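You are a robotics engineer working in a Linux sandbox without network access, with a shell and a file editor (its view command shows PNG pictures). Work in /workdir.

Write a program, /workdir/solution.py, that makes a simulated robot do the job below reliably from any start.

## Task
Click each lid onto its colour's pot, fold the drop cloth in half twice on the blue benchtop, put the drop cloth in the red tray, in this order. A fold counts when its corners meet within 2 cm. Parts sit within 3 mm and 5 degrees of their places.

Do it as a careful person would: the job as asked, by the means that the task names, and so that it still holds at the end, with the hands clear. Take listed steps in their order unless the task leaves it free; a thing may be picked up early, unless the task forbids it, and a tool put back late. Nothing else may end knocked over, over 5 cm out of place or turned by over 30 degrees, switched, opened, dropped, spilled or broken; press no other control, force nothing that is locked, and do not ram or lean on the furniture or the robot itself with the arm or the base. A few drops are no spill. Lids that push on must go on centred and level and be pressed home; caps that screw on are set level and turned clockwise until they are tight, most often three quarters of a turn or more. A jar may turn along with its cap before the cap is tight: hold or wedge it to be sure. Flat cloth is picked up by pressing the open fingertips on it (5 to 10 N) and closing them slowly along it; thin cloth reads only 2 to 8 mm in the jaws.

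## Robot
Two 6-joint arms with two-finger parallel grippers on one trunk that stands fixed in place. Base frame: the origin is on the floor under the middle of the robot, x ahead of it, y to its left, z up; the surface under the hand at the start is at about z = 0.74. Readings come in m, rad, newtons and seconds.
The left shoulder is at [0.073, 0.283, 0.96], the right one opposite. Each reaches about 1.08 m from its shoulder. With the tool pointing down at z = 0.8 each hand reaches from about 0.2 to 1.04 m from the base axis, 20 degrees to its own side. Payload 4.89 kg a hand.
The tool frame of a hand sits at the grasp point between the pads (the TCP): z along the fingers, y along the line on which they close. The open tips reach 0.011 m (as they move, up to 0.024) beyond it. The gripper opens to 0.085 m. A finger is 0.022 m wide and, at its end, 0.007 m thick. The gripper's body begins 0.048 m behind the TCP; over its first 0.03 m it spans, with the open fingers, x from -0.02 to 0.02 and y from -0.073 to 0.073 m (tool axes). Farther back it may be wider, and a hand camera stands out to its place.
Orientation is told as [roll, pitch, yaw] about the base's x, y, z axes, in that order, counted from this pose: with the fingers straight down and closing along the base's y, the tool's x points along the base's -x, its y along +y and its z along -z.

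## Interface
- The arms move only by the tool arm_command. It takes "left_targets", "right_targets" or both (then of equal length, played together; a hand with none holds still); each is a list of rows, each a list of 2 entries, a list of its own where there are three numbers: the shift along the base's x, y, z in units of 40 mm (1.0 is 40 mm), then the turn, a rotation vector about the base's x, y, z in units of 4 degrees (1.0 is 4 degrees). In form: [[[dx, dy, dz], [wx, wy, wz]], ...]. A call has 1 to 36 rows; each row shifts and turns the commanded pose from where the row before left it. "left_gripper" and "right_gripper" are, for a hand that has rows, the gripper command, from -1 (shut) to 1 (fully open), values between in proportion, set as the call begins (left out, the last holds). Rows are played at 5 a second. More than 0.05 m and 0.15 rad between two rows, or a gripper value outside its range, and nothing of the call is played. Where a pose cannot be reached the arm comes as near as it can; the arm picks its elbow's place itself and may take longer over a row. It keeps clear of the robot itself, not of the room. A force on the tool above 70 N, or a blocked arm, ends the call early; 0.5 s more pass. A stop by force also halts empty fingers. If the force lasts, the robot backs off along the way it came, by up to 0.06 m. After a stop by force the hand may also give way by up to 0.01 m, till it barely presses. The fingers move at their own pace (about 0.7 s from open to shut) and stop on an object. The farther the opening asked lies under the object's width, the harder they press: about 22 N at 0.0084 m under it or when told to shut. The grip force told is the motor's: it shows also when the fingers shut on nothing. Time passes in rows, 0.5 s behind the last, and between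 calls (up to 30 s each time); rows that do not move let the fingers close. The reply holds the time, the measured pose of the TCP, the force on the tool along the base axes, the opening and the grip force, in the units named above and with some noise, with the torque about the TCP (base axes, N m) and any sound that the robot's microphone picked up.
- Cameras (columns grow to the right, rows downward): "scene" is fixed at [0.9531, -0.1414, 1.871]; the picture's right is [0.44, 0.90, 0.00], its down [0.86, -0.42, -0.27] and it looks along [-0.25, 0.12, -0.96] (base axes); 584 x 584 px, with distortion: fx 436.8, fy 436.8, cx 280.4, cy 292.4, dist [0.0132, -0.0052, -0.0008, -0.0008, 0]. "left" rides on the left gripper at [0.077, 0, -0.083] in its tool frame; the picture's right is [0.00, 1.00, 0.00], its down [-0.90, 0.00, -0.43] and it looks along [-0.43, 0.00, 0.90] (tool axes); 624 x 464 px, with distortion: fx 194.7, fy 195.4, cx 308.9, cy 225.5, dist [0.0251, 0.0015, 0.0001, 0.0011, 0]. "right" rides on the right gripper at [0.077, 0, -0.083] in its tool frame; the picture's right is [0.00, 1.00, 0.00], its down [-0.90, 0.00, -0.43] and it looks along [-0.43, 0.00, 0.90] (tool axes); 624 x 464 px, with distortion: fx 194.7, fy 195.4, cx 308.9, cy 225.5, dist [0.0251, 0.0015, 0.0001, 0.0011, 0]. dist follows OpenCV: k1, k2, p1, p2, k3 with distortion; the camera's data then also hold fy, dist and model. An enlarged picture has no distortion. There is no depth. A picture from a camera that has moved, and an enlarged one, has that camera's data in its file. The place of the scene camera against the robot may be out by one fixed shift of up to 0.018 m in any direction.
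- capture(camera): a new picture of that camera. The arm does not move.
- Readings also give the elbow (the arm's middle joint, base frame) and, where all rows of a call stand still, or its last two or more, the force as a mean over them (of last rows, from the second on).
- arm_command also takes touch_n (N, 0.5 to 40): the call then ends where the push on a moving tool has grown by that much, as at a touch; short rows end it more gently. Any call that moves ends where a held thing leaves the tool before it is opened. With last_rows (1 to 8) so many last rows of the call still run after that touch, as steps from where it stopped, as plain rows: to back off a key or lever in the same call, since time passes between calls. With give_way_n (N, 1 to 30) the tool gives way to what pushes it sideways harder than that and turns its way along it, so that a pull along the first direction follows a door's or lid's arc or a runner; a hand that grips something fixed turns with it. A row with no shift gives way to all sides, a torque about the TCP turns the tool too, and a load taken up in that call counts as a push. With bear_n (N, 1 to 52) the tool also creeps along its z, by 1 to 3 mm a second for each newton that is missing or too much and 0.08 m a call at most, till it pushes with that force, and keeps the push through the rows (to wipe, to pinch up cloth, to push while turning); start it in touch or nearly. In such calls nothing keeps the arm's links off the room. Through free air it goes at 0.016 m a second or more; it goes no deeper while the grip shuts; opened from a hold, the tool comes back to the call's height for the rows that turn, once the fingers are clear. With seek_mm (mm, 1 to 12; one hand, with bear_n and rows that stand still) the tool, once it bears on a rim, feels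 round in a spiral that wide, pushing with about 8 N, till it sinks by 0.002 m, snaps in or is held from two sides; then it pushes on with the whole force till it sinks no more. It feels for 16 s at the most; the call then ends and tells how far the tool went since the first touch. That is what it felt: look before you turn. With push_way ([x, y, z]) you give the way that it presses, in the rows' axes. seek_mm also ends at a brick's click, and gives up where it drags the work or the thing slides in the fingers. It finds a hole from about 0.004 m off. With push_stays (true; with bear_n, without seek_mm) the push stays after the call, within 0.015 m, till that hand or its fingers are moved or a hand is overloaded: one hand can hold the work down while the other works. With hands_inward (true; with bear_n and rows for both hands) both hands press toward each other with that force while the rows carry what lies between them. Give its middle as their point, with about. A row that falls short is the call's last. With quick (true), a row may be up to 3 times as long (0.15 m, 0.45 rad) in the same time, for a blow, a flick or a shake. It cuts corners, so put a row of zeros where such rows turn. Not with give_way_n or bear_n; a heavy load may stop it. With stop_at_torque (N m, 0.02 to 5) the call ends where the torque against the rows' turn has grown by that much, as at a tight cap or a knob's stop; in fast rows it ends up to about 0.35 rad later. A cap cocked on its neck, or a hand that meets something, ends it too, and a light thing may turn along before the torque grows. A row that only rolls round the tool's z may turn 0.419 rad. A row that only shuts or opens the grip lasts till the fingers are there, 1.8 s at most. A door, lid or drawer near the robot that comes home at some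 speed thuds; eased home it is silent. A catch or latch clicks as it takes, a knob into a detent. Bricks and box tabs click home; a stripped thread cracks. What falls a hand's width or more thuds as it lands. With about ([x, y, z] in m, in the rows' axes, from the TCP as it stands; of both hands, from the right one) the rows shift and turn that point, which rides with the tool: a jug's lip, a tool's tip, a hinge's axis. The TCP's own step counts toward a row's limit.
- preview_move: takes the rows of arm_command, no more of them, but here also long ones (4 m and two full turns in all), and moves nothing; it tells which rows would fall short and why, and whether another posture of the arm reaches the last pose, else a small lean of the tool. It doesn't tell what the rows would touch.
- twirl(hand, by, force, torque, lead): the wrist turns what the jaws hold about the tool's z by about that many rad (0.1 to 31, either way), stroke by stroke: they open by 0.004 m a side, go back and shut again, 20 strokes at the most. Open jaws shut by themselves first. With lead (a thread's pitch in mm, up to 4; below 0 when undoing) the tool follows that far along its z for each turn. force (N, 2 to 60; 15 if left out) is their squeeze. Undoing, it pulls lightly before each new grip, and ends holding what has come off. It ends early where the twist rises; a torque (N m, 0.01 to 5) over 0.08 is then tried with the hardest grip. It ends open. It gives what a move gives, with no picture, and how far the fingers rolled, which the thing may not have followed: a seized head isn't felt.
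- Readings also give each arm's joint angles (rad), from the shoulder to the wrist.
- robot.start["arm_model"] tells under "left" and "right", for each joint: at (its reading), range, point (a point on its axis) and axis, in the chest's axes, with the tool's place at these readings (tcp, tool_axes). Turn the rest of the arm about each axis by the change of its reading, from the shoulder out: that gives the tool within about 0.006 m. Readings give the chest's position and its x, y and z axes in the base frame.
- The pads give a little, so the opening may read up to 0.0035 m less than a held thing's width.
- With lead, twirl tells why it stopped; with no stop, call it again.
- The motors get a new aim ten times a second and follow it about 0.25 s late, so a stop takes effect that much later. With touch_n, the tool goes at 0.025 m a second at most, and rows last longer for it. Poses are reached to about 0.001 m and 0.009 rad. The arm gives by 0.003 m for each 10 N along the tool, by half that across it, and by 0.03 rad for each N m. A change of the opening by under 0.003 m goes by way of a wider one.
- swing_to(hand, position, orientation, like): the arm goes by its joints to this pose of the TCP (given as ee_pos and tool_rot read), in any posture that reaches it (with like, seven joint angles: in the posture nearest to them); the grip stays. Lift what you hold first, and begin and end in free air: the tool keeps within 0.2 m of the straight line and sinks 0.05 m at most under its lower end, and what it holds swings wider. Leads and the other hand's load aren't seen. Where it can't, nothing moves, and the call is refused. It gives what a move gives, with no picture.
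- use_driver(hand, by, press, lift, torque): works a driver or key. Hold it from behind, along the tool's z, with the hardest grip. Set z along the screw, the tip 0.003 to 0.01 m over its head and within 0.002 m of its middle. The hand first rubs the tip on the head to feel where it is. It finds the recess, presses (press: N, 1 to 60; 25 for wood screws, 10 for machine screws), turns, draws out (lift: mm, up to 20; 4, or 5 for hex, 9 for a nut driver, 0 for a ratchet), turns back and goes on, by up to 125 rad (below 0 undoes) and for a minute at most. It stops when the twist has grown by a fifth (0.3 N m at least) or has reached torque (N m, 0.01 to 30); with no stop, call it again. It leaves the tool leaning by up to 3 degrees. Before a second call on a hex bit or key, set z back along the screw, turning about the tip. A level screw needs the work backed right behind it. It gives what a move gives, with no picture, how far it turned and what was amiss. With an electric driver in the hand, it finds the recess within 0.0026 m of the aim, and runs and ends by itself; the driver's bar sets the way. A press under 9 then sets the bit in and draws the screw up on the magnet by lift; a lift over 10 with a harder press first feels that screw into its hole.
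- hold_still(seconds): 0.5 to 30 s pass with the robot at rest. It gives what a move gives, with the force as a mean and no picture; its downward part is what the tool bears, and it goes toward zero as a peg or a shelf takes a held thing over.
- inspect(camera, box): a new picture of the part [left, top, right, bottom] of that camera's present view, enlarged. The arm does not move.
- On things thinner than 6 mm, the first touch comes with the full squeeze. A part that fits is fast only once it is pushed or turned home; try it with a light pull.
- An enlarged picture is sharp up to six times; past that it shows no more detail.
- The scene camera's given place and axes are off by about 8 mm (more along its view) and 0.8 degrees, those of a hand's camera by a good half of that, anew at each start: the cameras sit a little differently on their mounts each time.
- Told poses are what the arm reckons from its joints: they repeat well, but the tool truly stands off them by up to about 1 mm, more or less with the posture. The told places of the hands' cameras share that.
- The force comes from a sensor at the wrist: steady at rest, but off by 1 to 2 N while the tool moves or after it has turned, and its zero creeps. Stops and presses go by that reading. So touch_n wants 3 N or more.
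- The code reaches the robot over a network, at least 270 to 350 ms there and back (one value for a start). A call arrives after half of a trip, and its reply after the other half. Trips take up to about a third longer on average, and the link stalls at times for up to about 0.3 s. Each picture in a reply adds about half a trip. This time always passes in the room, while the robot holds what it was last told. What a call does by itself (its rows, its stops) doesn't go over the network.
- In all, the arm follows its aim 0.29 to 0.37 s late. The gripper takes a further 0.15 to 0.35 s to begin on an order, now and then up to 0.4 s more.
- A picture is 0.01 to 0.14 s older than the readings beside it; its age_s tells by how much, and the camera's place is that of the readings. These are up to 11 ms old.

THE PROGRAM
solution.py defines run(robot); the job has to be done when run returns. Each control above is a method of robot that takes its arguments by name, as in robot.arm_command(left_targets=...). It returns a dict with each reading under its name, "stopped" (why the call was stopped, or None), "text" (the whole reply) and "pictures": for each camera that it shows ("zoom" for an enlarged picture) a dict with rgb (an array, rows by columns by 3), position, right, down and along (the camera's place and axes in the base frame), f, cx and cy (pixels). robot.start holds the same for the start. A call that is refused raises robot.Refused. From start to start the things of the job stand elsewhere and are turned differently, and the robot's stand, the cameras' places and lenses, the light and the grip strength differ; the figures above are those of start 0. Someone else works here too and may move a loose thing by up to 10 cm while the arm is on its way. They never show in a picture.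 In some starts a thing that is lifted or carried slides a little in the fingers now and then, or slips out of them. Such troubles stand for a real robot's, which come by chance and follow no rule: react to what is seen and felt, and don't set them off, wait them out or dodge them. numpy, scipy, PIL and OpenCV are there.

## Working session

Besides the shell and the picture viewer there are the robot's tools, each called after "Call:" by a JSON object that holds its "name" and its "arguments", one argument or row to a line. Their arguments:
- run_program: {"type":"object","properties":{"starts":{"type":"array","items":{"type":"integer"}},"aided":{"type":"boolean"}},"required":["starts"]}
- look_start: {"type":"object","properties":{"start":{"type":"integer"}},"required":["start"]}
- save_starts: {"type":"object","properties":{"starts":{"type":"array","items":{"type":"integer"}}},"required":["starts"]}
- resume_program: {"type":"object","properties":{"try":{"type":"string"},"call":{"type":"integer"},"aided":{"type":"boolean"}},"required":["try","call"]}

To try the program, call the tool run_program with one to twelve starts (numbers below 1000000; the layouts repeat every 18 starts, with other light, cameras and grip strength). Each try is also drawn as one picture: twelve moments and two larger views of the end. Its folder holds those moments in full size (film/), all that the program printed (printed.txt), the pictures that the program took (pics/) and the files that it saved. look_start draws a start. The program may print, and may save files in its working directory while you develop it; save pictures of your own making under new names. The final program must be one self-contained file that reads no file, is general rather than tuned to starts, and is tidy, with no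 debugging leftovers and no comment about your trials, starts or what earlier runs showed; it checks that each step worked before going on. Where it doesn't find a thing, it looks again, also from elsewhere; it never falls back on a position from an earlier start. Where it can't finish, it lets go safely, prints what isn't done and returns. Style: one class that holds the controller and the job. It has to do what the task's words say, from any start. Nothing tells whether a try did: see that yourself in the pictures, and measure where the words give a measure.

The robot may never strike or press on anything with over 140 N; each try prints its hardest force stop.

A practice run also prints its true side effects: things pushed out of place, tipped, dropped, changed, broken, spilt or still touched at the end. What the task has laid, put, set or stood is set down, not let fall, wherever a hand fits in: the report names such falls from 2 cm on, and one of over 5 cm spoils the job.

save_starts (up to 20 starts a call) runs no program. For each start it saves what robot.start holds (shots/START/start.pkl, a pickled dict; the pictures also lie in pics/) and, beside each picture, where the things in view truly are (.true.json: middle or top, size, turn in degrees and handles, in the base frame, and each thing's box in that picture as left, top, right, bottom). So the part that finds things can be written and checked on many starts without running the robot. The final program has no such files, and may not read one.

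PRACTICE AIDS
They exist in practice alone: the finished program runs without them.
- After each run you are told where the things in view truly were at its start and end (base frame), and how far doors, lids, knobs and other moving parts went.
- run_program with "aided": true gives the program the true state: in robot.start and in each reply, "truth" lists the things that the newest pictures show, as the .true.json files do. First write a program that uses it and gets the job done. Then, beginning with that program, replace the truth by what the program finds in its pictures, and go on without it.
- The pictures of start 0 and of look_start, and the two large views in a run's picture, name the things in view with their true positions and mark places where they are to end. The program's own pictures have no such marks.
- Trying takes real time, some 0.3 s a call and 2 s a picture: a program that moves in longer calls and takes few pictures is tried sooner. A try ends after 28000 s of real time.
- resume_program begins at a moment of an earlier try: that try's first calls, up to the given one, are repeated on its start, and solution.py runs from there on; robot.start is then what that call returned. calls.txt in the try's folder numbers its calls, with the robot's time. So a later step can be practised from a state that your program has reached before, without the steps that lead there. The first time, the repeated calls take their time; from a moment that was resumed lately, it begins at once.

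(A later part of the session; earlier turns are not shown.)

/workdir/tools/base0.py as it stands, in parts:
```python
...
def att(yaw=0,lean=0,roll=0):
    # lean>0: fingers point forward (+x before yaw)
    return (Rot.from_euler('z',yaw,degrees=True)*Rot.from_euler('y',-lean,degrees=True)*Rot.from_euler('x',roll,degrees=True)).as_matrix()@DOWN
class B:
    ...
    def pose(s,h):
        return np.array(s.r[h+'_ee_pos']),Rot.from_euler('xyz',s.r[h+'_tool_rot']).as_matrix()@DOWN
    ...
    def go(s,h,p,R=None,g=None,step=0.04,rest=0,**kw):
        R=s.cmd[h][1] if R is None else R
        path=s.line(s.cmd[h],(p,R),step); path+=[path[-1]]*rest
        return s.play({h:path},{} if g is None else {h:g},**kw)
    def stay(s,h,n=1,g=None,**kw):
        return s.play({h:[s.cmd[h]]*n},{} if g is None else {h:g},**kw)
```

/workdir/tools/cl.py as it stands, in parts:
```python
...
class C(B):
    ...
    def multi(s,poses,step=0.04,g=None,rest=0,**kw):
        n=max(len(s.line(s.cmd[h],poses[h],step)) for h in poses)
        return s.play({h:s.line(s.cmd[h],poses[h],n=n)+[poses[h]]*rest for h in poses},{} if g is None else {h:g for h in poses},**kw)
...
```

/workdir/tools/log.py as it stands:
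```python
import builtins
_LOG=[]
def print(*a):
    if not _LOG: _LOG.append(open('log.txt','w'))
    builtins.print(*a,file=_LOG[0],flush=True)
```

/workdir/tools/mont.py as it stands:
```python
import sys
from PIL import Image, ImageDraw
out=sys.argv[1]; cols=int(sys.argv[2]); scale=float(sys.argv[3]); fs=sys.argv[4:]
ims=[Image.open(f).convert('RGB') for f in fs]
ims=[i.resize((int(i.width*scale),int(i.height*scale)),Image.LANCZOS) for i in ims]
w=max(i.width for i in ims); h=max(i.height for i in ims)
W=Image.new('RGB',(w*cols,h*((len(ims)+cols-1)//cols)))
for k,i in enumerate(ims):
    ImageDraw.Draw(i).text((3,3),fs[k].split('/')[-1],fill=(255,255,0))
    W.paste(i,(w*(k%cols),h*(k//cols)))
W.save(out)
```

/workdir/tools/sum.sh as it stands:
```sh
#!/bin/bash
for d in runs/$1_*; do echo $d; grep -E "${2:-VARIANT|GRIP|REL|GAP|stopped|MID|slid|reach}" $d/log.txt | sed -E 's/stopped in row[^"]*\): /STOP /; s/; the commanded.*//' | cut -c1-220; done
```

```bash
cd /workdir && bash tools/sum.sh 017 "GAP [123p]|MID|stopped|reach"; cat runs/017_*/log.txt | grep REL3 | sort
```

```text
runs/017_start1
GAP 1 [[-2, -2, 2], [0, 1, 4]] 0.753 0.51 23:13:44
GAP 2 [[-6, 1, 1], [0, -2, 9], [3, 3, 12]] 0.759 0.26 23:14:46
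more 123.7 ('right', [0.7056, -0.3162, 0.7667], [-0.1, 0.2, 1.1], 0.0203, 0.1) ['STOP the held thing left the tool
GAP 3 [[-40, -119, 1], [-94, -153, 0], [-99, -150, 0]] 0.775 0.25 23:20:24
MID [-1, 22, 15]
None 167.3 ('right', [0.9768, -0.4893, 0.8326], [-0.8, -5.6, 2.1], 0.012, 0.0) ['right hand out of reach, approached as far as the arm can: row 5 (row 5: joint 3 at its end (1 is at the shoulder); short by 0.014 m and 0.
pat 169.0 ('right', [0.9808, -0.4906, 0.8057], [-0.3, -5.6, 1.6], 0.012, 0.0) ['right hand out of reach, approached as far as the arm can: row 4 (row 4: joint 3 at its end (1 is at the shoulder); short by 0.01 m and 0.0 
None 170.1 ('right', [0.9807, -0.4914, 0.8124], [-0.3, -5.1, 1.5], 0.012, 0.0) ['right hand out of reach, approached as far as the arm can: row 1 (row 1: joint 3 at its end (1 is at the shoulder); short by 0.008 m and 0.
GAP patted [[-40, -119, 1], [-94, -153, 0], [-99, -150, 0]] 0.775 0.25 23:20:29
runs/017_start16
GAP 1 [[5, -4, 5], [-1, 4, 3]] 0.755 0.51 23:13:58
GAP 2 [[-5, 6, 2], [6, -9, 9], [3, -3, 12]] 0.765 0.26 23:15:06
GAP 3 [[2, -7, 2], [17, -29, 4], [17, -44, 12]] 0.777 0.25 23:22:17
MID [-10, 6, 8]
GAP patted [[2, -7, 0], [10, -30, 24], [8, -32, 39]] 0.783 0.25 23:22:31
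runs/017_start19
GAP 1 [[-2, -4, 2], [3, 0, 4]] 0.753 0.51 23:13:46
GAP 2 [[-3, 0, 2], [-3, 0, 7], [0, 2, 10]] 0.759 0.26 23:14:49
GAP 3 [[36, -60, -8], [38, -60, -8], [37, -63, -4]] 0.793 0.24 23:20:50
MID [-36, 14, 17]
GAP patted [[36, -60, -8], [38, -60, -8], [37, -63, -4]] 0.793 0.24 23:21:00
runs/017_start34
GAP 1 [[3, -2, 3], [-2, 4, 3]] 0.753 0.51 23:13:50
GAP 2 [[-5, 4, 1], [-1, -1, 9], [1, 3, 11]] 0.759 0.26 23:14:52
None 127.6 ('right', [0.6918, -0.415, 0.7926], [-0.2, 1.0, -1.7], 0.0061, 40.8) ['STOP the held thing left the tool
GAP 3 [[2, 36, -6], [6, 38, -27], [6, 23, -34]] 0.792 0.19 23:21:09
MID [-7, -9, 10]
GAP patted [[3, 36, -6], [7, 38, -27], [7, 23, -34]] 0.792 0.19 23:21:15
runs/017_start37
GAP 1 [[0, -3, 2], [3, 0, 4]] 0.753 0.52 23:13:45
GAP 2 [[-2, 1, 2], [3, -1, 11], [4, 3, 11]] 0.759 0.26 23:14:44
GAP 3 [[-2, -3, -2], [13, 16, -2], [13, -1, 19]] 0.795 0.27 23:20:58
MID [-45, 14, 18]
GAP patted [[-2, -3, -2], [13, 6, -2], [19, -8, 3]] 0.795 0.27 23:21:09
runs/017_start55
GAP 1 [[2, -3, 4], [-2, 2, 3]] 0.754 0.51 23:13:49
GAP 2 [[-6, 2, 1], [1, -2, 8], [4, 1, 11]] 0.759 0.26 23:14:54
more 91.6 ('right', [0.724, -0.2769, 0.7673], [-0.1, -0.6, 1.3], 0.0201, 0.1) ['STOP the held thing left the tool
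GAP 3 [[6, -135, -1], [-24, -160, 5], [-29, -161, 10]] 0.768 0.25 23:20:24
MID [-6, 19, 12]
None 175.7 ('right', [0.9789, -0.4196, 0.833], [-1.3, -0.1, 2.0], 0.0115, 0.1) ['right hand out of reach, approached as far as the arm can: row 5 (row 5: joint 3 at its end (1 is at the shoulder); short by 0.013 m and 0.
pat 177.7 ('right', [0.9838, -0.4179, 0.798], [-1.2, 0.0, 2.2], 0.0115, 0.1) ['right hand out of reach, approached as far as the arm can: row 5 (row 5: joint 3 at its end (1 is at the shoulder); short by 0.009 m and 0.0 
None 178.9 ('right', [0.9833, -0.4181, 0.8072], [-1.3, 0.0, 1.8], 0.0115, 0.1) ['right hand out of reach, approached as far as the arm can: row 1 (row 1: joint 3 at its end (1 is at the shoulder); short by 0.009 m and 0.
GAP patted [[6, -135, -1], [-24, -160, 5], [-29, -161, 10]] 0.768 0.25 23:20:29
REL3 [0.04, 0.045, 0.01, 6, 10, 0] 0.0032 [[-38, -52], [-8, 13], [-3, 32], [14, 35]]
REL3 [0.04, 0.045, 0.01, 6, 10, 0] 0.0035 [[-45, -57], [-22, 4], [0, 31], [4, 32]]
REL3 [0.04, 0.045, 0.01, 6, 10, 0] 0.0068 [[-15, -1], [-19, 13], [-14, 16], [-1, 43]]
REL3 [0.04, 0.045, 0.01, 6, 10, 0] 0.008 [[-41, -58], [-12, 0], [-7, 3], [-12, 8]]
REL3 [0.04, 0.045, 0.01, 6, 10, 0] 0.0323 [[-11, -59], [-11, -57], [-8, -41], [11, 29]]
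REL3 [0.04, 0.045, 0.01, 8, 16, 0] 0.0027 [[-32, -56], [-7, 0], [-8, 17], [0, 28]]
REL3 [0.04, 0.045, 0.01, 8, 16, 0] 0.0028 [[-36, -55], [-26, -15], [-14, 0], [11, 27]]
REL3 [0.04, 0.045, 0.01, 8, 16, 0] 0.0032 [[-12, 3], [-4, 18], [-14, 25], [1, 33]]
REL3 [0.04, 0.045, 0.01, 8, 16, 0] 0.0032 [[-31, -60], [-10, -10], [-17, 15], [-1, 31]]
REL3 [0.04, 0.045, 0.01, 8, 16, 0] 0.0049 [[-20, -59], [-25, -56], [-6, -5], [-9, 18]]
REL3 [0.055, 0.045, 0.01, 10, 14, 0] 0.0027 [[-30, -59], [-25, -58], [-6, 17], [-1, 22]]
REL3 [0.055, 0.045, 0.01, 10, 14, 0] 0.0028 [[-36, -57], [-13, 9], [2, 31], [10, 34]]
REL3 [0.055, 0.045, 0.01, 10, 14, 0] 0.0029 [[-30, -59], [-16, -2], [-10, 24], [1, 29]]
REL3 [0.055, 0.045, 0.01, 10, 14, 0] 0.0032 [[-26, -59], [-15, -5], [-13, 16], [-14, 18]]
REL3 [0.055, 0.045, 0.01, 10, 14, 0] 0.0036 [[-35, -59], [-17, -40], [-22, -4], [-3, 24]]
REL3 [0.055, 0.045, 0.01, 5, 10, 10] 0.0032 [[-5, 2], [-5, 4], [-8, 14], [1, 22]]
REL3 [0.055, 0.045, 0.01, 5, 10, 10] 0.0037 [[-8, 9], [-11, 12], [4, 25], [14, 29]]
REL3 [0.055, 0.045, 0.01, 5, 10, 10] 0.0052 [[-20, 4], [-23, 11], [-11, 37], [-5, 43]]
REL3 [0.055, 0.045, 0.01, 5, 10, 10] 0.007 [[1, 26], [10, 38], [30, 13], [30, 0]]
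REL3 [0.055, 0.045, 0.01, 5, 10, 10] 0.0117 [[-28, -13], [-30, -5], [-18, 13], [0, 33]]
REL3 [0.055, 0.045, 0.01, 6, 14, 0] 0.0031 [[-38, -56], [-19, -2], [-16, 27], [0, 37]]
REL3 [0.055, 0.045, 0.01, 6, 14, 0] 0.0032 [[-39, -57], [-17, 2], [-23, 16], [2, 39]]
REL3 [0.055, 0.045, 0.01, 6, 14, 0] 0.0035 [[-14, 9], [-14, 13], [-15, 29], [-7, 35]]
REL3 [0.055, 0.045, 0.01, 6, 14, 0] 0.0036 [[-47, -59], [-33, -3], [-14, 32], [5, 35]]
REL3 [0.055, 0.045, 0.01, 6, 14, 0] 0.0064 [[-41, -58], [-13, 1], [-12, 13], [-18, 19]]
REL3 [0.055, 0.045, 0.01, 6, 20, 0] 0.0044 [[-31, -6], [-25, 14], [-17, 16], [14, 37]]
REL3 [0.055, 0.045, 0.01, 6, 20, 0] 0.0052 [[-24, 4], [-27, 9], [-1, 39], [8, 43]]
REL3 [0.055, 0.045, 0.01, 6, 20, 0] 0.0059 [[-17, 8], [-28, 23], [6, 44], [24, 39]]
REL3 [0.055, 0.045, 0.01, 6, 20, 0] 0.0061 [[-1, 20], [4, 31], [-2, 40], [7, 46]]
REL3 [0.055, 0.045, 0.01, 6, 20, 0] 0.0092 [[1, -7], [0, -5], [-14, 45], [7, 54]]
```

View /workdir/runs/017_start34/film.png

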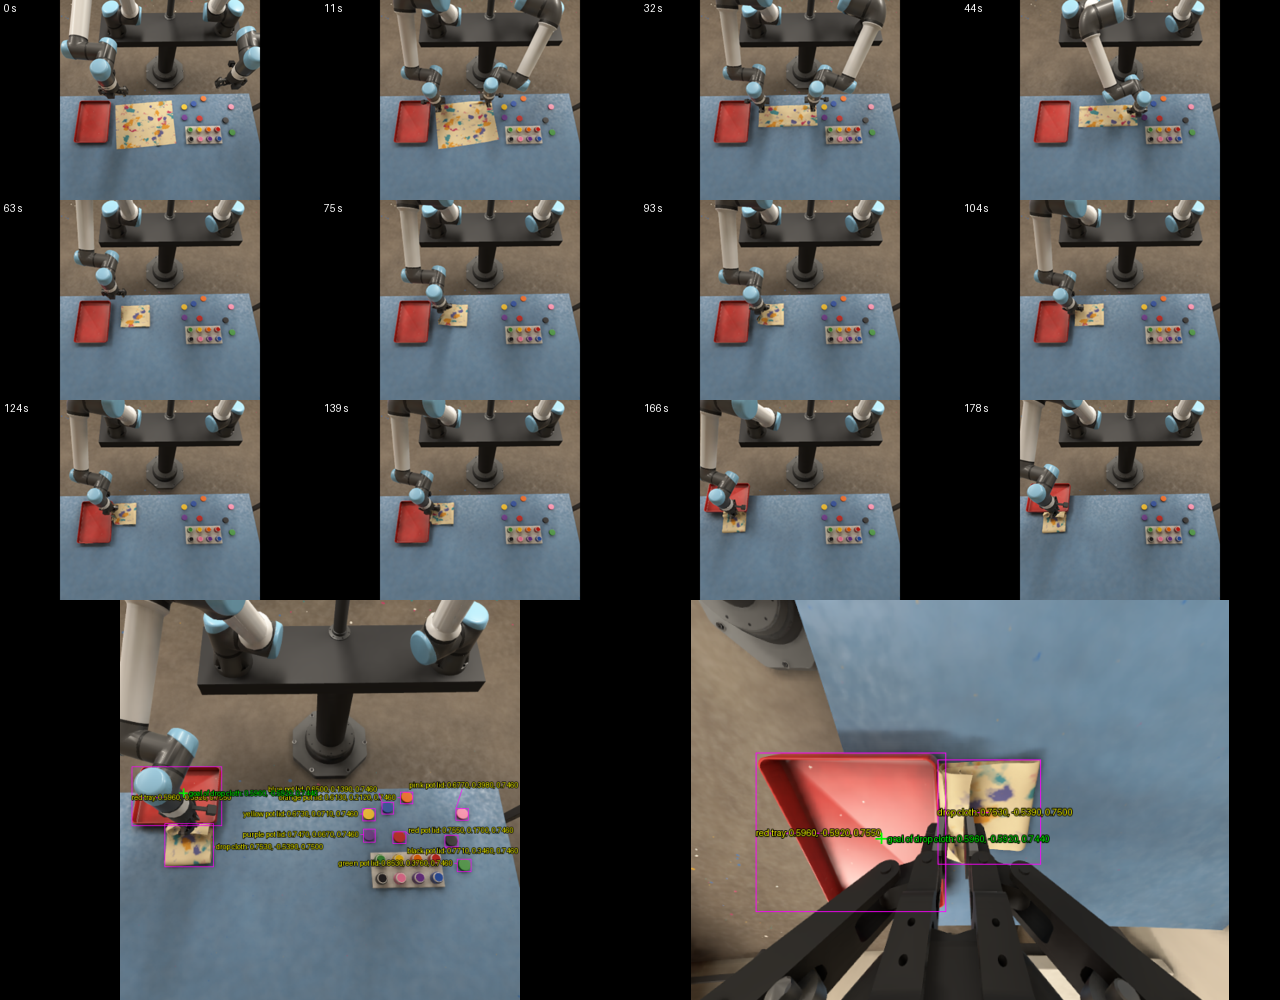

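```bash
cd /workdir && python3 tools/mont.py /tmp/m.png 5 0.5 $(ls runs/017_start34/pics/*right.png | tail -n 15)
```

```text
(no output)
```

View /tmp/m.png

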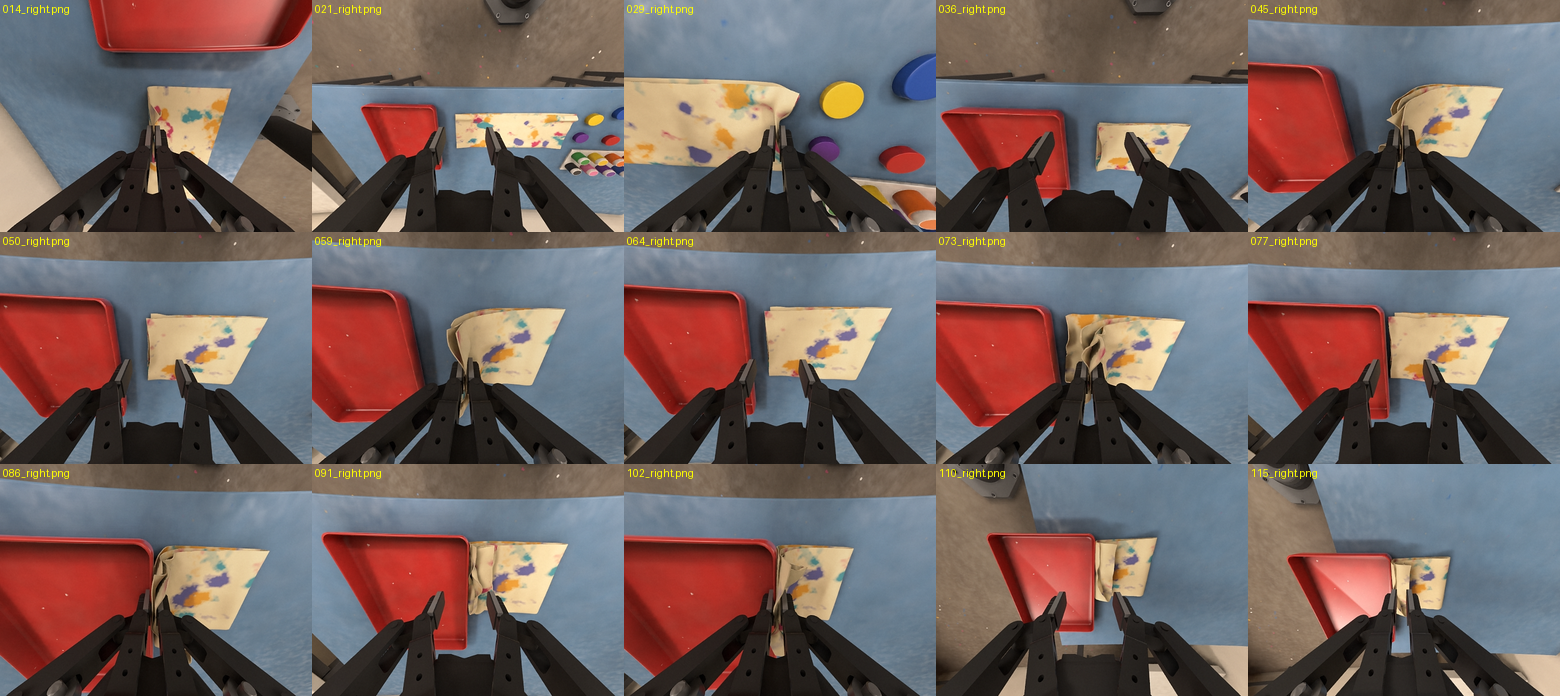

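```bash
cd /workdir && cat tools/e1.py | head -60; cat runs/017_start1/pics/014_right.json; cat runs/015_start1/pics/016_zoom.json; python3 -c "
import pickle;d=pickle.load(open('/workdir/shots/0/start.pkl','rb'));print(d.keys());print({k:(v if k!='rgb' else v.shape) for k,v in d['pictures']['left'].items()})"
```

```text
def run(robot):
    b=B(robot); h='left'
    lids={t['name'].split()[0]:np.array(t['centre']) for t in b.truth if 'lid' in t['name']}
    for n,off,yaw,lean in (('orange',(0.001,0),45,0),('yellow',(0.002,0),0,0),('green',(0,0.003),0,0),('black',(0,0),0,20),('pink',(0,0),0,30),('purple',(0,0),40,20),('blue',(0.004,0),0,0),('red',(0,0.006),0,0)):
        c=np.array(b.T('paint pot set')['centre'])
        pots={n:c[:2]+[dx,dy] for dx,row in((-0.03,['green','yellow','orange','red']),(0.03,['black','pink','purple','blue'])) for dy,n in zip((-0.09,-0.03,0.03,0.09),row)}
        l=lids[n]; R=att(yaw,lean); a=np.radians(lean)
        # tip's middle sits over the lid's centre
        tipz=0.74+0.0015+0.011*np.sin(a)
        d=-0.0227*R[:,2]
        b.go(h,np.array([l[0],l[1],tipz+0.06])+d,R,g=0.055,rest=1); b.cmd[h]=b.pose(h)
        b.go(h,np.array([l[0],l[1],tipz])+d,R,step=0.015,rest=1)
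        b.stay(h,1,g=0.025,log='grip '+n)
        b.go(h,np.array([l[0],l[1],tipz+0.048])+d,step=0.02)
        p=pots[n]+off
        b.go(h,np.array([p[0],p[1],tipz+0.048])+d,rest=1,log='over')
        b.zoom(h,[250,190,370,310]); b.cap(h); print(b.T(n+' pot lid'))
        b.go(h,np.array([p[0],p[1],tipz+0.020])+d,step=0.0015,touch_n=4,log='touch'); print('  rise',b.pose(h)[0][2]-d[2]-tipz)
        b.go(h,np.array([p[0],p[1],tipz+0.020])+d,step=0.001,touch_n=15,log='press'); print('  rise',b.pose(h)[0][2]-d[2]-tipz)
        b.zoom(h,[250,190,370,310])
        b.stay(h,1,g=0.048,log='open')
        b.go(h,np.array([p[0],p[1],tipz+0.06])+d,step=0.02,log='up',rest=1); print('  err',b.pose(h)[0]-b.cmd[h][0]); b.cmd[h]=b.pose(h)
        b.cap(h); print(b.T(n+' pot lid'),b.T('paint pot set'))
{"position": [0.7718, -0.298, 0.9548], "right": [-0.9846, -0.0038, -0.1749], "down": [-0.0775, 0.9057, 0.4167], "along": [0.1569, 0.4238, -0.892], "f": 194.7, "cx": 308.9, "cy": 225.5, "fy": 195.4, "dist": [0.0251, 0.0015, 0.0001, 0.0011, 0], "model": "radial", "age_s": 0.04}{"position": [0.6721, 0.0861, 0.8596], "right": [-0.7249, 0.6889, 0.0006], "down": [0.6203, 0.6524, 0.4355], "along": [0.2996, 0.316, -0.9002], "f": 393.0, "cx": 310.4, "cy": 220.4, "age_s": 0.027}dict_keys(['stopped', 'text', 'clock', 'left_ee_pos', 'left_tool_rot', 'left_force', 'left_ft_torque', 'left_opening', 'left_finger_force', 'left_joint angles', 'left_elbow', 'right_ee_pos', 'right_tool_rot', 'right_force', 'right_ft_torque', 'right_opening', 'right_finger_force', 'right_joint angles', 'right_elbow', 'chest position', 'chest axes', 'pictures', 'arm_model'])
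{'position': array([0.5504, 0.3389, 1.0962]), 'right': array([-0.0015,  1.    ,  0.002 ]), 'down': array([9.024e-01, 5.000e-04, 4.311e-01]), 'along': array([ 0.4311,  0.0024, -0.9024]), 'f': 194.7, 'cx': 308.9, 'cy': 225.5, 'fy': 195.4, 'dist': array([0.0251, 0.0015, 0.0001, 0.0011, 0.    ]), 'model': 'radial', 'age_s': 0.034, 'rgb': (464, 624, 3)}
```

```bash
cd /workdir && cat > tools/e13.py <<'EOF'
CAM=np.array([0.077,0,-0.083])
def run(robot):
    b=C(robot); data=[]
    T={t['name']:t for t in b.truth}
    def shot(tag,h,box=None):
        r=b.robot.capture(camera=h) if box is None else b.robot.inspect(camera=h,box=box)
        p=r['pictures'][h if box is None else 'zoom']
        T.update({t['name']:t for t in r['truth']})
        data.append(dict(tag=tag,hand=h,pic=p,pose=b.pose(h) if h!='scene' else None,truth=dict(T),opening=b.r.get(h+'_opening'),keys=list(r)))
    def view(P,dist,yaw,lean):
        R=att(yaw,lean); return (np.array(P)-dist*R[:,2]-R@CAM,R)
    b.multi({'left':view([0.75,0.3,0.74],0.4,0,10),'right':view([0.8,-0.4,0.74],0.42,0,15)},g=0,rest=2,log='over')
    shot('overview','left',[104,0,520,310]); shot('overview','right')
    P=np.array(T['paint pot set']['centre']); P[2]=0.776; K=np.array(T['drop cloth']['centre'])
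    for k,(dist,yaw,lean) in enumerate([(0.2,55,25),(0.14,0,25),(0.2,-55,25)]):
        b.multi({'left':view(P,dist,yaw,lean)},rest=2,log='cal'); shot('cal','left',[132,0,492,268])
    h='left'
    for n,lean in (('blue',20),('black',20),('yellow',10)):
        l=np.array(T[n+' pot lid']['centre']); R=att(0,lean); a=np.radians(lean)
        pots={n:P[:2]+[dx,dy] for dx,row in((-0.03,['green','yellow','orange','red']),(0.03,['black','pink','purple','blue'])) for dy,n in zip((-0.09,-0.03,0.03,0.09),row)}
        tipz=0.74+0.0015+0.011*np.sin(a); d=-0.0227*R[:,2]
        b.go(h,np.array([l[0],l[1],tipz+0.055])+d,R,g=0.06,rest=2)
        shot('lid '+n,h,[182,90,442,284]); l=np.array(T[n+' pot lid']['centre'])
        b.go(h,np.array([l[0],l[1],tipz+0.04])+d,R,step=0.015)
        b.go(h,np.array([l[0],l[1],tipz])+d,R,step=0.015,rest=1)
        b.stay(h,1,g=0.025,log='grip '+n)
        b.go(h,np.array([l[0],l[1],tipz+0.048])+d,step=0.02)
        p=pots[n]
        b.go(h,np.array([p[0],p[1],tipz+0.048])+d,rest=2,log='over')
        shot('pot '+n,h,[132,70,492,338])
        b.go(h,np.array([p[0],p[1],tipz+0.020])+d,step=0.002,touch_n=4,log='touch'); print('  rise',b.pose(h)[0][2]-d[2]-tipz)
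        b.go(h,np.array([p[0],p[1],tipz+0.020])+d,step=0.001,touch_n=15,log='press'); print('  rise',b.pose(h)[0][2]-d[2]-tipz)
        b.stay(h,1,g=0.048,log='open')
        b.go(h,np.array([p[0],p[1],tipz+0.06])+d,step=0.02,log='up',rest=1); b.cmd[h]=b.pose(h)
    b.multi({'left':view(P,0.25,0,20)},g=0,rest=2); shot('after','left',[132,0,492,268])
    b.multi({'left':view([0.65,0.55,0.74],0.4,0,10)})
    for k,(dist,yaw,lean) in enumerate([(0.36,-60,15),(0.36,40,15),(0.24,0,20)]):
        b.multi({'right':view(K,dist,yaw,lean)},rest=2,log='cal'); shot('cloth','right')
    pickle.dump(data,open('data.pkl','wb'))
EOF
cat tools/log.py tools/base0.py tools/cl.py tools/e13.py > solution.py
```

```text
(no output)
```

Call:
{"name": "run_program", "arguments": {
  "starts": [182,183,184,186,187,188,189,190,192,197],
  "aided": true
}}

```text
start 182: the program ran to its end; ended at 100 s after 54 calls; force stops 0; side effects: none; picture: runs/018_start182/film.png
truly, at the start (base frame, m): red pot lid middle [0.639, 0.242, 0.746], turned -157.0 degrees; orange pot lid middle [0.628, 0.095, 0.746], turned -38.0 degrees; yellow pot lid middle [0.73, 0.422, 0.746], turned 99.0 degrees; green pot lid middle [0.717, 0.207, 0.746], turned -4.0 degrees; blue pot lid middle [0.673, 0.307, 0.746], turned 178.0 degrees; purple pot lid middle [0.757, 0.108, 0.746], turned 43.0 degrees; pink pot lid middle [0.751, 0.289, 0.746], turned -94.0 degrees; black pot lid middle [0.608, 0.177, 0.746], turned 8.0 degrees; drop cloth middle [0.8, -0.178, 0.741], its own corners [[0.637, 0.01, 0.741], [0.665, -0.386, 0.741], [0.961, -0.362, 0.741], [0.934, 0.024, 0.741]], 100% lying open; blue benchtop top [0.935, -0.15, 0.74], turned 0.0 degrees; cloth tray top [0.89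, -0.566, 0.744], turned -109.0 degrees
truly, at the end (base frame, m): red pot lid middle [0.639, 0.242, 0.746], turned -157.0 degrees; orange pot lid middle [0.628, 0.095, 0.746], turned -38.0 degrees; yellow pot lid middle [0.835, 0.155, 0.774], turned 100.0 degrees; green pot lid middle [0.717, 0.207, 0.746], turned -4.0 degrees; blue pot lid middle [0.895, 0.275, 0.774], turned 178.0 degrees; purple pot lid middle [0.757, 0.108, 0.746], turned 43.0 degrees; pink pot lid middle [0.751, 0.289, 0.746], turned -94.0 degrees; black pot lid middle [0.646, 0.141, 0.746], turned 6.0 degrees; drop cloth middle [0.8, -0.178, 0.741], its own corners [[0.637, 0.01, 0.741], [0.665, -0.386, 0.741], [0.961, -0.362, 0.741], [0.934, 0.024, 0.741]], 100% lying open; blue benchtop top [0.935, -0.15, 0.74], turned 0.0 degrees; cloth tray top [0.89, -0.566, 0.744], turned -109.0 degrees; paint pot set middle [0.865, 0.185, 0.758], turned -90.0 degrees; red tray middle [0.89, -0.566, 0.755], turned -109.0 degrees

start 183: the program ran to its end; ended at 101 s after 54 calls; force stops 0; side effects: none; picture: runs/018_start183/film.png
truly, at the start (base frame, m): red pot lid middle [0.689, 0.402, 0.746], turned 82.0 degrees; orange pot lid middle [0.714, 0.278, 0.746], turned -178.0 degrees; yellow pot lid middle [0.73, 0.563, 0.746], turned 91.0 degrees; green pot lid middle [0.81, 0.42, 0.746], turned 16.0 degrees; blue pot lid middle [0.893, 0.595, 0.746], turned 149.0 degrees; purple pot lid middle [0.81, 0.294, 0.746], turned 0.0 degrees; pink pot lid middle [0.78, 0.498, 0.746], turned -158.0 degrees; black pot lid middle [0.658, 0.166, 0.746], turned 108.0 degrees; drop cloth middle [0.863, 0.008, 0.741], its own corners [[0.706, 0.201, 0.741], [0.721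, -0.196, 0.741], [1.018, -0.181, 0.741], [1.003, 0.206, 0.741]], 100% lying open; blue benchtop top [0.985, 0.05, 0.74], turned 0.0 degrees; cloth tray top [0.959, -0.366, 0.744], turned -94.0 degrees
truly, at the end (base frame, m): red pot lid middle [0.689, 0.402, 0.746], turned 82.0 degrees; orange pot lid middle [0.714, 0.278, 0.746], turned -178.0 degrees; yellow pot lid middle [0.885, 0.355, 0.774], turned 91.0 degrees; green pot lid middle [0.81, 0.42, 0.746], turned 16.0 degrees; blue pot lid middle [0.945, 0.475, 0.774], turned 150.0 degrees; purple pot lid middle [0.81, 0.294, 0.746], turned 0.0 degrees; pink pot lid middle [0.78, 0.498, 0.746], turned -158.0 degrees; black pot lid middle [0.945, 0.295, 0.774], turned 108.0 degrees; drop cloth middle [0.863, 0.008, 0.741], its own corners [[0.706, 0.201, 0.741], [0.721, -0.196, 0.741], [1.018, -0.181, 0.741], [1.003, 0.206, 0.741]], 100% lying open; blue benchtop top [0.985, 0.05, 0.74], turned 0.0 degrees; cloth tray top [0.959, -0.366, 0.744], turned -94.0 degrees; paint pot set middle [0.915, 0.385, 0.758], turned -90.0 degrees; red tray middle [0.959, -0.366, 0.755], turned -94.0 degrees

start 184: the program ran to its end; ended at 105 s after 54 calls; force stops 0; side effects: none; picture: runs/018_start184/film.png
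truly, at the start (base frame, m): red pot lid middle [0.662, -0.08, 0.746], turned 175.0 degrees; orange pot lid middle [0.764, 0.048, 0.746], turned -22.0 degrees; yellow pot lid middle [0.69, 0.306, 0.746], turned -178.0 degrees; green pot lid middle [0.752, 0.407, 0.746], turned 5.0 degrees; blue pot lid middle [0.789, 0.262, 0.746], turned -117.0 degrees; purple pot lid middle [0.78, 0.122, 0.746], turned -44.0 degrees; pink pot lid middle [0.715, 0.149, 0.746], turned -86.0 degrees; black pot lid middle [0.646, 0.145, 0.746], turned 93.0 degrees; drop cloth middle [0.864, -0.172, 0.741], its own corners [[0.701, 0.016, 0.741], [0.728, -0.38, 0.741], [1.025, -0.356, 0.741], [0.998, 0.031, 0.741]], 100% lying open; blue benchtop top [0.985, -0.15, 0.74], turned 0.0 degrees; cloth tray top [0.792, -0.543, 0.744], turned -86.0 degrees; paint pot set middle [0.915, 0.185, 0.758], turned -90.0 degrees
truly, at the end (base frame, m): red pot lid middle [0.662, -0.08, 0.746], turned 175.0 degrees; orange pot lid middle [0.764, 0.048, 0.746], turned -22.0 degrees; yellow pot lid middle [0.885, 0.156, 0.774], turned -178.0 degrees; green pot lid middle [0.752, 0.407, 0.746], turned 5.0 degrees; blue pot lid middle [0.945, 0.276, 0.774], turned -117.0 degrees; purple pot lid middle [0.78, 0.122, 0.746], turned -44.0 degrees; pink pot lid middle [0.715, 0.149, 0.746], turned -86.0 degrees; black pot lid middle [0.657, 0.098, 0.746], turned 87.0 degrees; drop cloth middle [0.864, -0.172, 0.741], its own corners [[0.701, 0.016, 0.741], [0.728, -0.38, 0.741], [1.025, -0.356, 0.741], [0.998, 0.031, 0.741]], 100% lying open; blue benchtop top [0.985, -0.15, 0.74], turned 0.0 degrees; cloth tray top [0.792, -0.543, 0.744], turned -86.0 degrees; paint pot set middle [0.915, 0.186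, 0.758], turned -90.0 degrees; red tray middle [0.792, -0.543, 0.755], turned -86.0 degrees

start 186: the program ran to its end; ended at 102 s after 54 calls; force stops 0; side effects: none; picture: runs/018_start186/film.png
truly, at the start (base frame, m): red pot lid middle [0.958, 0.501, 0.746], turned -121.0 degrees; orange pot lid middle [0.794, 0.367, 0.746], turned 89.0 degrees; yellow pot lid middle [0.735, 0.36, 0.746], turned 92.0 degrees; green pot lid middle [0.788, 0.285, 0.746], turned -145.0 degrees; blue pot lid middle [0.789, 0.167, 0.746], turned 76.0 degrees; purple pot lid middle [0.708, 0.227, 0.746], turned -22.0 degrees; pink pot lid middle [0.785, 0.428, 0.746], turned -6.0 degrees; black pot lid middle [0.662, 0.347, 0.746], turned 48.0 degrees; drop cloth middle [0.903, -0.096, 0.741], its own corners [[0.735, 0.087, 0.741], [0.773, -0.308, 0.741], [1.069, -0.276, 0.741], [1.031, 0.11, 0.741]], 100% lying open; blue benchtop top [0.985, -0.05, 0.74], turned 0.0 degrees; cloth tray top [0.873, -0.472, 0.744], turned -88.0 degrees; paint pot set middle [0.915, 0.285, 0.758], turned -90.0 degrees
truly, at the end (base frame, m): red pot lid middle [0.958, 0.501, 0.746], turned -121.0 degrees; orange pot lid middle [0.794, 0.367, 0.746], turned 89.0 degrees; yellow pot lid middle [0.885, 0.255, 0.774], turned 92.0 degrees; green pot lid middle [0.788, 0.285, 0.746], turned -145.0 degrees; blue pot lid middle [0.945, 0.376, 0.774], turned 76.0 degrees; purple pot lid middle [0.708, 0.227, 0.746], turned -22.0 degrees; pink pot lid middle [0.785, 0.428, 0.746], turned -6.0 degrees; black pot lid middle [0.945, 0.196, 0.774], turned 48.0 degrees; drop cloth middle [0.903, -0.096, 0.741], its own corners [[0.735, 0.087, 0.741], [0.773, -0.308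, 0.741], [1.069, -0.276, 0.741], [1.031, 0.11, 0.741]], 100% lying open; blue benchtop top [0.985, -0.05, 0.74], turned 0.0 degrees; cloth tray top [0.873, -0.472, 0.744], turned -88.0 degrees; red tray middle [0.873, -0.472, 0.755], turned -88.0 degrees; paint pot set middle [0.915, 0.285, 0.758], turned -90.0 degrees

start 187: the program ran to its end; ended at 98 s after 54 calls; force stops 0; side effects: none; picture: runs/018_start187/film.png
truly, at the start (base frame, m): red pot lid middle [0.851, 0.255, 0.746], turned -33.0 degrees; orange pot lid middle [0.722, 0.448, 0.746], turned -126.0 degrees; yellow pot lid middle [0.737, 0.597, 0.746], turned -170.0 degrees; green pot lid middle [0.84, 0.377, 0.746], turned 168.0 degrees; blue pot lid middle [0.778, 0.25, 0.746], turned -9.0 degrees; purple pot lid middle [0.713, 0.27, 0.746], turned 172.0 degrees; pink pot lid middle [0.854, 0.442, 0.746], turned -5.0 degrees; black pot lid middle [0.805, 0.559, 0.746], turned -32.0 degrees; drop cloth middle [0.882, 0.008, 0.741], its own corners [[0.717, 0.194, 0.741], [0.749, -0.202, 0.741], [1.045, -0.174, 0.741], [1.013, 0.212, 0.741]], 100% lying open; blue benchtop top [1.035, 0.05, 0.74], turned 0.0 degrees; cloth tray top [0.92, -0.372, 0.744], turned -107.0 degrees
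truly, at the end (base frame, m): red pot lid middle [0.851, 0.255, 0.746], turned -33.0 degrees; orange pot lid middle [0.722, 0.448, 0.746], turned -126.0 degrees; yellow pot lid middle [0.935, 0.357, 0.774], turned -170.0 degrees; green pot lid middle [0.84, 0.377, 0.746], turned 168.0 degrees; blue pot lid middle [0.995, 0.477, 0.774], turned -9.0 degrees; purple pot lid middle [0.713, 0.27, 0.746], turned 172.0 degrees; pink pot lid middle [0.854, 0.442, 0.746], turned -5.0 degrees; black pot lid middle [0.995, 0.297, 0.774], turned -31.0 degrees; drop cloth middle [0.882, 0.008, 0.741], its own corners [[0.717, 0.194, 0.741], [0.749, -0.202, 0.741], [1.045, -0.174, 0.741], [1.013, 0.212, 0.741]], 100% lying open; blue benchtop top [1.035, 0.05, 0.74], turned 0.0 degrees; cloth tray top [0.92, -0.372, 0.744], turned -107.0 degrees; red tray middle [0.92, -0.372, 0.755], turned -107.0 degrees; paint pot set middle [0.965, 0.387, 0.758], turned -90.0 degrees

start 188: the program ran to its end; ended at 101 s after 54 calls; force stops 0; side effects: none; picture: runs/018_start188/film.png
truly, at the start (base frame, m): red pot lid middle [0.75, 0.335, 0.746], turned 8.0 degrees; orange pot lid middle [0.667, 0.346, 0.746], turned 110.0 degrees; yellow pot lid middle [0.639, 0.487, 0.746], turned -50.0 degrees; green pot lid middle [0.744, 0.454, 0.746], turned 30.0 degrees; blue pot lid middle [0.719, 0.536, 0.746], turned 115.0 degrees; purple pot lid middle [0.684, 0.255, 0.746], turned 57.0 degrees; pink pot lid middle [0.924, 0.596, 0.746], turned 174.0 degrees; black pot lid middle [0.599, 0.23, 0.746], turned 4.0 degrees; drop cloth middle [0.764, 0.006, 0.741], its own corners [[0.602, 0.194, 0.741], [0.628, -0.202, 0.741], [0.925, -0.178, 0.741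], [0.898, 0.208, 0.741]], 100% lying open; blue benchtop top [0.935, 0.05, 0.74], turned 0.0 degrees; cloth tray top [0.785, -0.374, 0.744], turned -104.0 degrees; paint pot set middle [0.865, 0.385, 0.758], turned -90.0 degrees
truly, at the end (base frame, m): red pot lid middle [0.75, 0.335, 0.746], turned 8.0 degrees; orange pot lid middle [0.667, 0.346, 0.746], turned 110.0 degrees; yellow pot lid middle [0.835, 0.355, 0.774], turned -50.0 degrees; green pot lid middle [0.744, 0.454, 0.746], turned 30.0 degrees; blue pot lid middle [0.896, 0.474, 0.774], turned 114.0 degrees; purple pot lid middle [0.684, 0.255, 0.746], turned 57.0 degrees; pink pot lid middle [0.924, 0.596, 0.746], turned 174.0 degrees; black pot lid middle [0.895, 0.294, 0.774], turned 4.0 degrees; drop cloth middle [0.764, 0.006, 0.741], its own corners [[0.602, 0.194, 0.741], [0.628, -0.202, 0.741], [0.925, -0.178, 0.741], [0.898, 0.208, 0.741]], 100% lying open; blue benchtop top [0.935, 0.05, 0.74], turned 0.0 degrees; cloth tray top [0.785, -0.374, 0.744], turned -104.0 degrees; paint pot set middle [0.865, 0.385, 0.758], turned -90.0 degrees; red tray middle [0.785, -0.374, 0.755], turned -104.0 degrees

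start 189: the program ran to its end; ended at 106 s after 54 calls; force stops 0; side effects: none; picture: runs/018_start189/film.png
truly, at the start (base frame, m): red pot lid middle [0.739, 0.282, 0.746], turned 44.0 degrees; orange pot lid middle [0.662, 0.086, 0.746], turned -109.0 degrees; yellow pot lid middle [0.607, 0.192, 0.746], turned 15.0 degrees; green pot lid middle [0.834, 0.391, 0.746], turned 146.0 degrees; blue pot lid middle [0.638, 0.279, 0.746], turned -44.0 degrees; purple pot lid middle [0.764, 0.169, 0.746], turned 1.0 degrees; pink pot lid middle [0.751, 0.443, 0.746], turned 40.0 degrees; black pot lid middle [0.751, 0.08, 0.746], turned -91.0 degrees; drop cloth middle [0.82, -0.191, 0.741], its own corners [[0.651, -0.009, 0.741], [0.692, -0.404, 0.741], [0.987, -0.37, 0.741], [0.947, 0.016, 0.741]], 100% lying open; blue benchtop top [0.935, -0.15, 0.74], turned 0.0 degrees; cloth tray top [0.876, -0.541, 0.744], turned -86.0 degrees; paint pot set middle [0.865, 0.185, 0.758], turned -90.0 degrees
truly, at the end (base frame, m): red pot lid middle [0.739, 0.282, 0.746], turned 44.0 degrees; orange pot lid middle [0.662, 0.086, 0.746], turned -109.0 degrees; yellow pot lid middle [0.835, 0.155, 0.774], turned 15.0 degrees; green pot lid middle [0.834, 0.391, 0.746], turned 146.0 degrees; blue pot lid middle [0.895, 0.275, 0.774], turned -44.0 degrees; purple pot lid middle [0.764, 0.169, 0.746], turned 1.0 degrees; pink pot lid middle [0.751, 0.443, 0.746], turned 40.0 degrees; black pot lid middle [0.895, 0.095, 0.774], turned -91.0 degrees; drop cloth middle [0.82, -0.191, 0.741], its own corners [[0.651, -0.009, 0.741], [0.692, -0.404, 0.741], [0.987, -0.37, 0.741], [0.947, 0.016, 0.741]], 100% lying open; blue benchtop top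 [0.935, -0.15, 0.74], turned 0.0 degrees; cloth tray top [0.876, -0.541, 0.744], turned -86.0 degrees; red tray middle [0.876, -0.541, 0.755], turned -86.0 degrees; paint pot set middle [0.865, 0.185, 0.758], turned -90.0 degrees

start 190: the program ran to its end; ended at 95 s after 54 calls; force stops 0; side effects: none; picture: runs/018_start190/film.png
truly, at the start (base frame, m): red pot lid middle [0.843, 0.256, 0.746], turned -10.0 degrees; orange pot lid middle [0.772, 0.198, 0.746], turned -2.0 degrees; yellow pot lid middle [0.763, 0.435, 0.746], turned -83.0 degrees; green pot lid middle [0.847, 0.441, 0.746], turned 105.0 degrees; blue pot lid middle [0.959, 0.529, 0.746], turned -135.0 degrees; purple pot lid middle [0.711, 0.19, 0.746], turned -4.0 degrees; pink pot lid middle [0.739, 0.508, 0.746], turned -122.0 degrees; black pot lid middle [0.864, 0.357, 0.746], turned -118.0 degrees; drop cloth middle [0.917, -0.023, 0.741], its own corners [[0.755, 0.166, 0.741], [0.78, -0.23, 0.741], [1.077, -0.208, 0.741], [1.052, 0.179, 0.741]], 100% lying open; blue benchtop top [1.035, 0.0, 0.74], turned 0.0 degrees; cloth tray top [0.886, -0.409, 0.744], turned -81.0 degrees
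truly, at the end (base frame, m): red pot lid middle [0.843, 0.256, 0.746], turned -10.0 degrees; orange pot lid middle [0.772, 0.198, 0.746], turned -2.0 degrees; yellow pot lid middle [0.935, 0.305, 0.774], turned -82.0 degrees; green pot lid middle [0.847, 0.441, 0.746], turned 105.0 degrees; blue pot lid middle [0.996, 0.425, 0.774], turned -135.0 degrees; purple pot lid middle [0.711, 0.19, 0.746], turned -4.0 degrees; pink pot lid middle [0.739, 0.508, 0.746], turned -122.0 degrees; black pot lid middle [0.995, 0.245, 0.774], turned -118.0 degrees; drop cloth middle [0.917, -0.023, 0.741], its own corners [[0.755, 0.166, 0.741], [0.78, -0.23, 0.741], [1.077, -0.208, 0.741], [1.052, 0.179, 0.741]], 100% lying open; blue benchtop top [1.035, 0.0, 0.74], turned 0.0 degrees; cloth tray top [0.886, -0.409, 0.744], turned -81.0 degrees; paint pot set middle [0.965, 0.335, 0.758], turned -90.0 degrees; red tray middle [0.886, -0.409, 0.755], turned -81.0 degrees

start 192: the program ran to its end; ended at 106 s after 54 calls; force stops 0; side effects: none; picture: runs/018_start192/film.png
truly, at the start (base frame, m): red pot lid middle [0.695, 0.322, 0.746], turned -108.0 degrees; orange pot lid middle [0.636, 0.142, 0.746], turned -159.0 degrees; yellow pot lid middle [0.665, 0.409, 0.746], turned -71.0 degrees; green pot lid middle [0.711, 0.251, 0.746], turned -22.0 degrees; blue pot lid middle [0.634, 0.214, 0.746], turned 66.0 degrees; purple pot lid middle [0.71, 0.105, 0.746], turned -48.0 degrees; pink pot lid middle [0.93, 0.445, 0.746], turned 13.0 degrees; black pot lid middle [0.63, 0.28, 0.746], turned -4.0 degrees; drop cloth middle [0.764, -0.133, 0.741], its own corners [[0.592, 0.047, 0.741], [0.639, -0.348, 0.741], [0.934, -0.309, 0.741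], [0.887, 0.076, 0.741]], 100% lying open; blue benchtop top [0.935, -0.1, 0.74], turned 0.0 degrees; cloth tray top [0.875, -0.538, 0.744], turned -99.0 degrees; paint pot set middle [0.865, 0.235, 0.758], turned -90.0 degrees
truly, at the end (base frame, m): red pot lid middle [0.695, 0.322, 0.746], turned -108.0 degrees; orange pot lid middle [0.636, 0.142, 0.746], turned -159.0 degrees; yellow pot lid middle [0.835, 0.205, 0.774], turned -71.0 degrees; green pot lid middle [0.711, 0.251, 0.746], turned -22.0 degrees; blue pot lid middle [0.895, 0.325, 0.774], turned 66.0 degrees; purple pot lid middle [0.71, 0.105, 0.746], turned -48.0 degrees; pink pot lid middle [0.93, 0.445, 0.746], turned 13.0 degrees; black pot lid middle [0.895, 0.145, 0.774], turned -4.0 degrees; drop cloth middle [0.764, -0.133, 0.741], its own corners [[0.592, 0.047, 0.741], [0.639, -0.348, 0.741], [0.934, -0.309, 0.741], [0.887, 0.076, 0.741]], 100% lying open; blue benchtop top [0.935, -0.1, 0.74], turned 0.0 degrees; cloth tray top [0.875, -0.538, 0.744], turned -99.0 degrees; paint pot set middle [0.865, 0.235, 0.758], turned -90.0 degrees

start 197: the program ran to its end; ended at 99 s after 54 calls; force stops 0; side effects: none; picture: runs/018_start197/film.png
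truly, at the start (base frame, m): red pot lid middle [0.703, 0.392, 0.746], turned -44.0 degrees; orange pot lid middle [0.669, 0.252, 0.746], turned 4.0 degrees; yellow pot lid middle [0.617, 0.329, 0.746], turned 27.0 degrees; green pot lid middle [0.866, 0.49, 0.746], turned 170.0 degrees; blue pot lid middle [0.617, 0.458, 0.746], turned 9.0 degrees; purple pot lid middle [0.61, 0.232, 0.746], turned -93.0 degrees; pink pot lid middle [0.695, 0.148, 0.746], turned -22.0 degrees; black pot lid middle [0.688, 0.321, 0.746], turned 22.0 degrees; drop cloth middle [0.86, -0.08, 0.741], its own corners [[0.703, 0.113, 0.741], [0.718, -0.284, 0.741], [1.015, -0.269, 0.741], [1.0, 0.118, 0.741]], 100% lying open; blue benchtop top [0.935, -0.05, 0.74], turned 0.0 degrees; cloth tray top [0.788, -0.458, 0.744], turned -91.0 degrees; paint pot set middle [0.865, 0.285, 0.758], turned -90.0 degrees
truly, at the end (base frame, m): red pot lid middle [0.703, 0.392, 0.746], turned -44.0 degrees; orange pot lid middle [0.669, 0.252, 0.746], turned 4.0 degrees; yellow pot lid middle [0.835, 0.255, 0.774], turned 27.0 degrees; green pot lid middle [0.866, 0.49, 0.746], turned 170.0 degrees; blue pot lid middle [0.896, 0.375, 0.774], turned 9.0 degrees; purple pot lid middle [0.61, 0.232, 0.746], turned -93.0 degrees; pink pot lid middle [0.695, 0.148, 0.746], turned -22.0 degrees; black pot lid middle [0.895, 0.195, 0.774], turned 23.0 degrees; drop cloth middle [0.86, -0.08, 0.741], its own corners [[0.703, 0.113, 0.741], [0.718, -0.284, 0.741], [1.015, -0.269, 0.741], [1.0, 0.118, 0.741]], 100% lying open; blue benchtop top [0.935, -0.05, 0.74], turned 0.0 degrees; cloth tray top [0.788, -0.458, 0.744], turned -91.0 degrees; paint pot set middle [0.866, 0.285, 0.758], turned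 -90.0 degrees; red tray middle [0.788, -0.458, 0.755], turned -91.0 degrees
```

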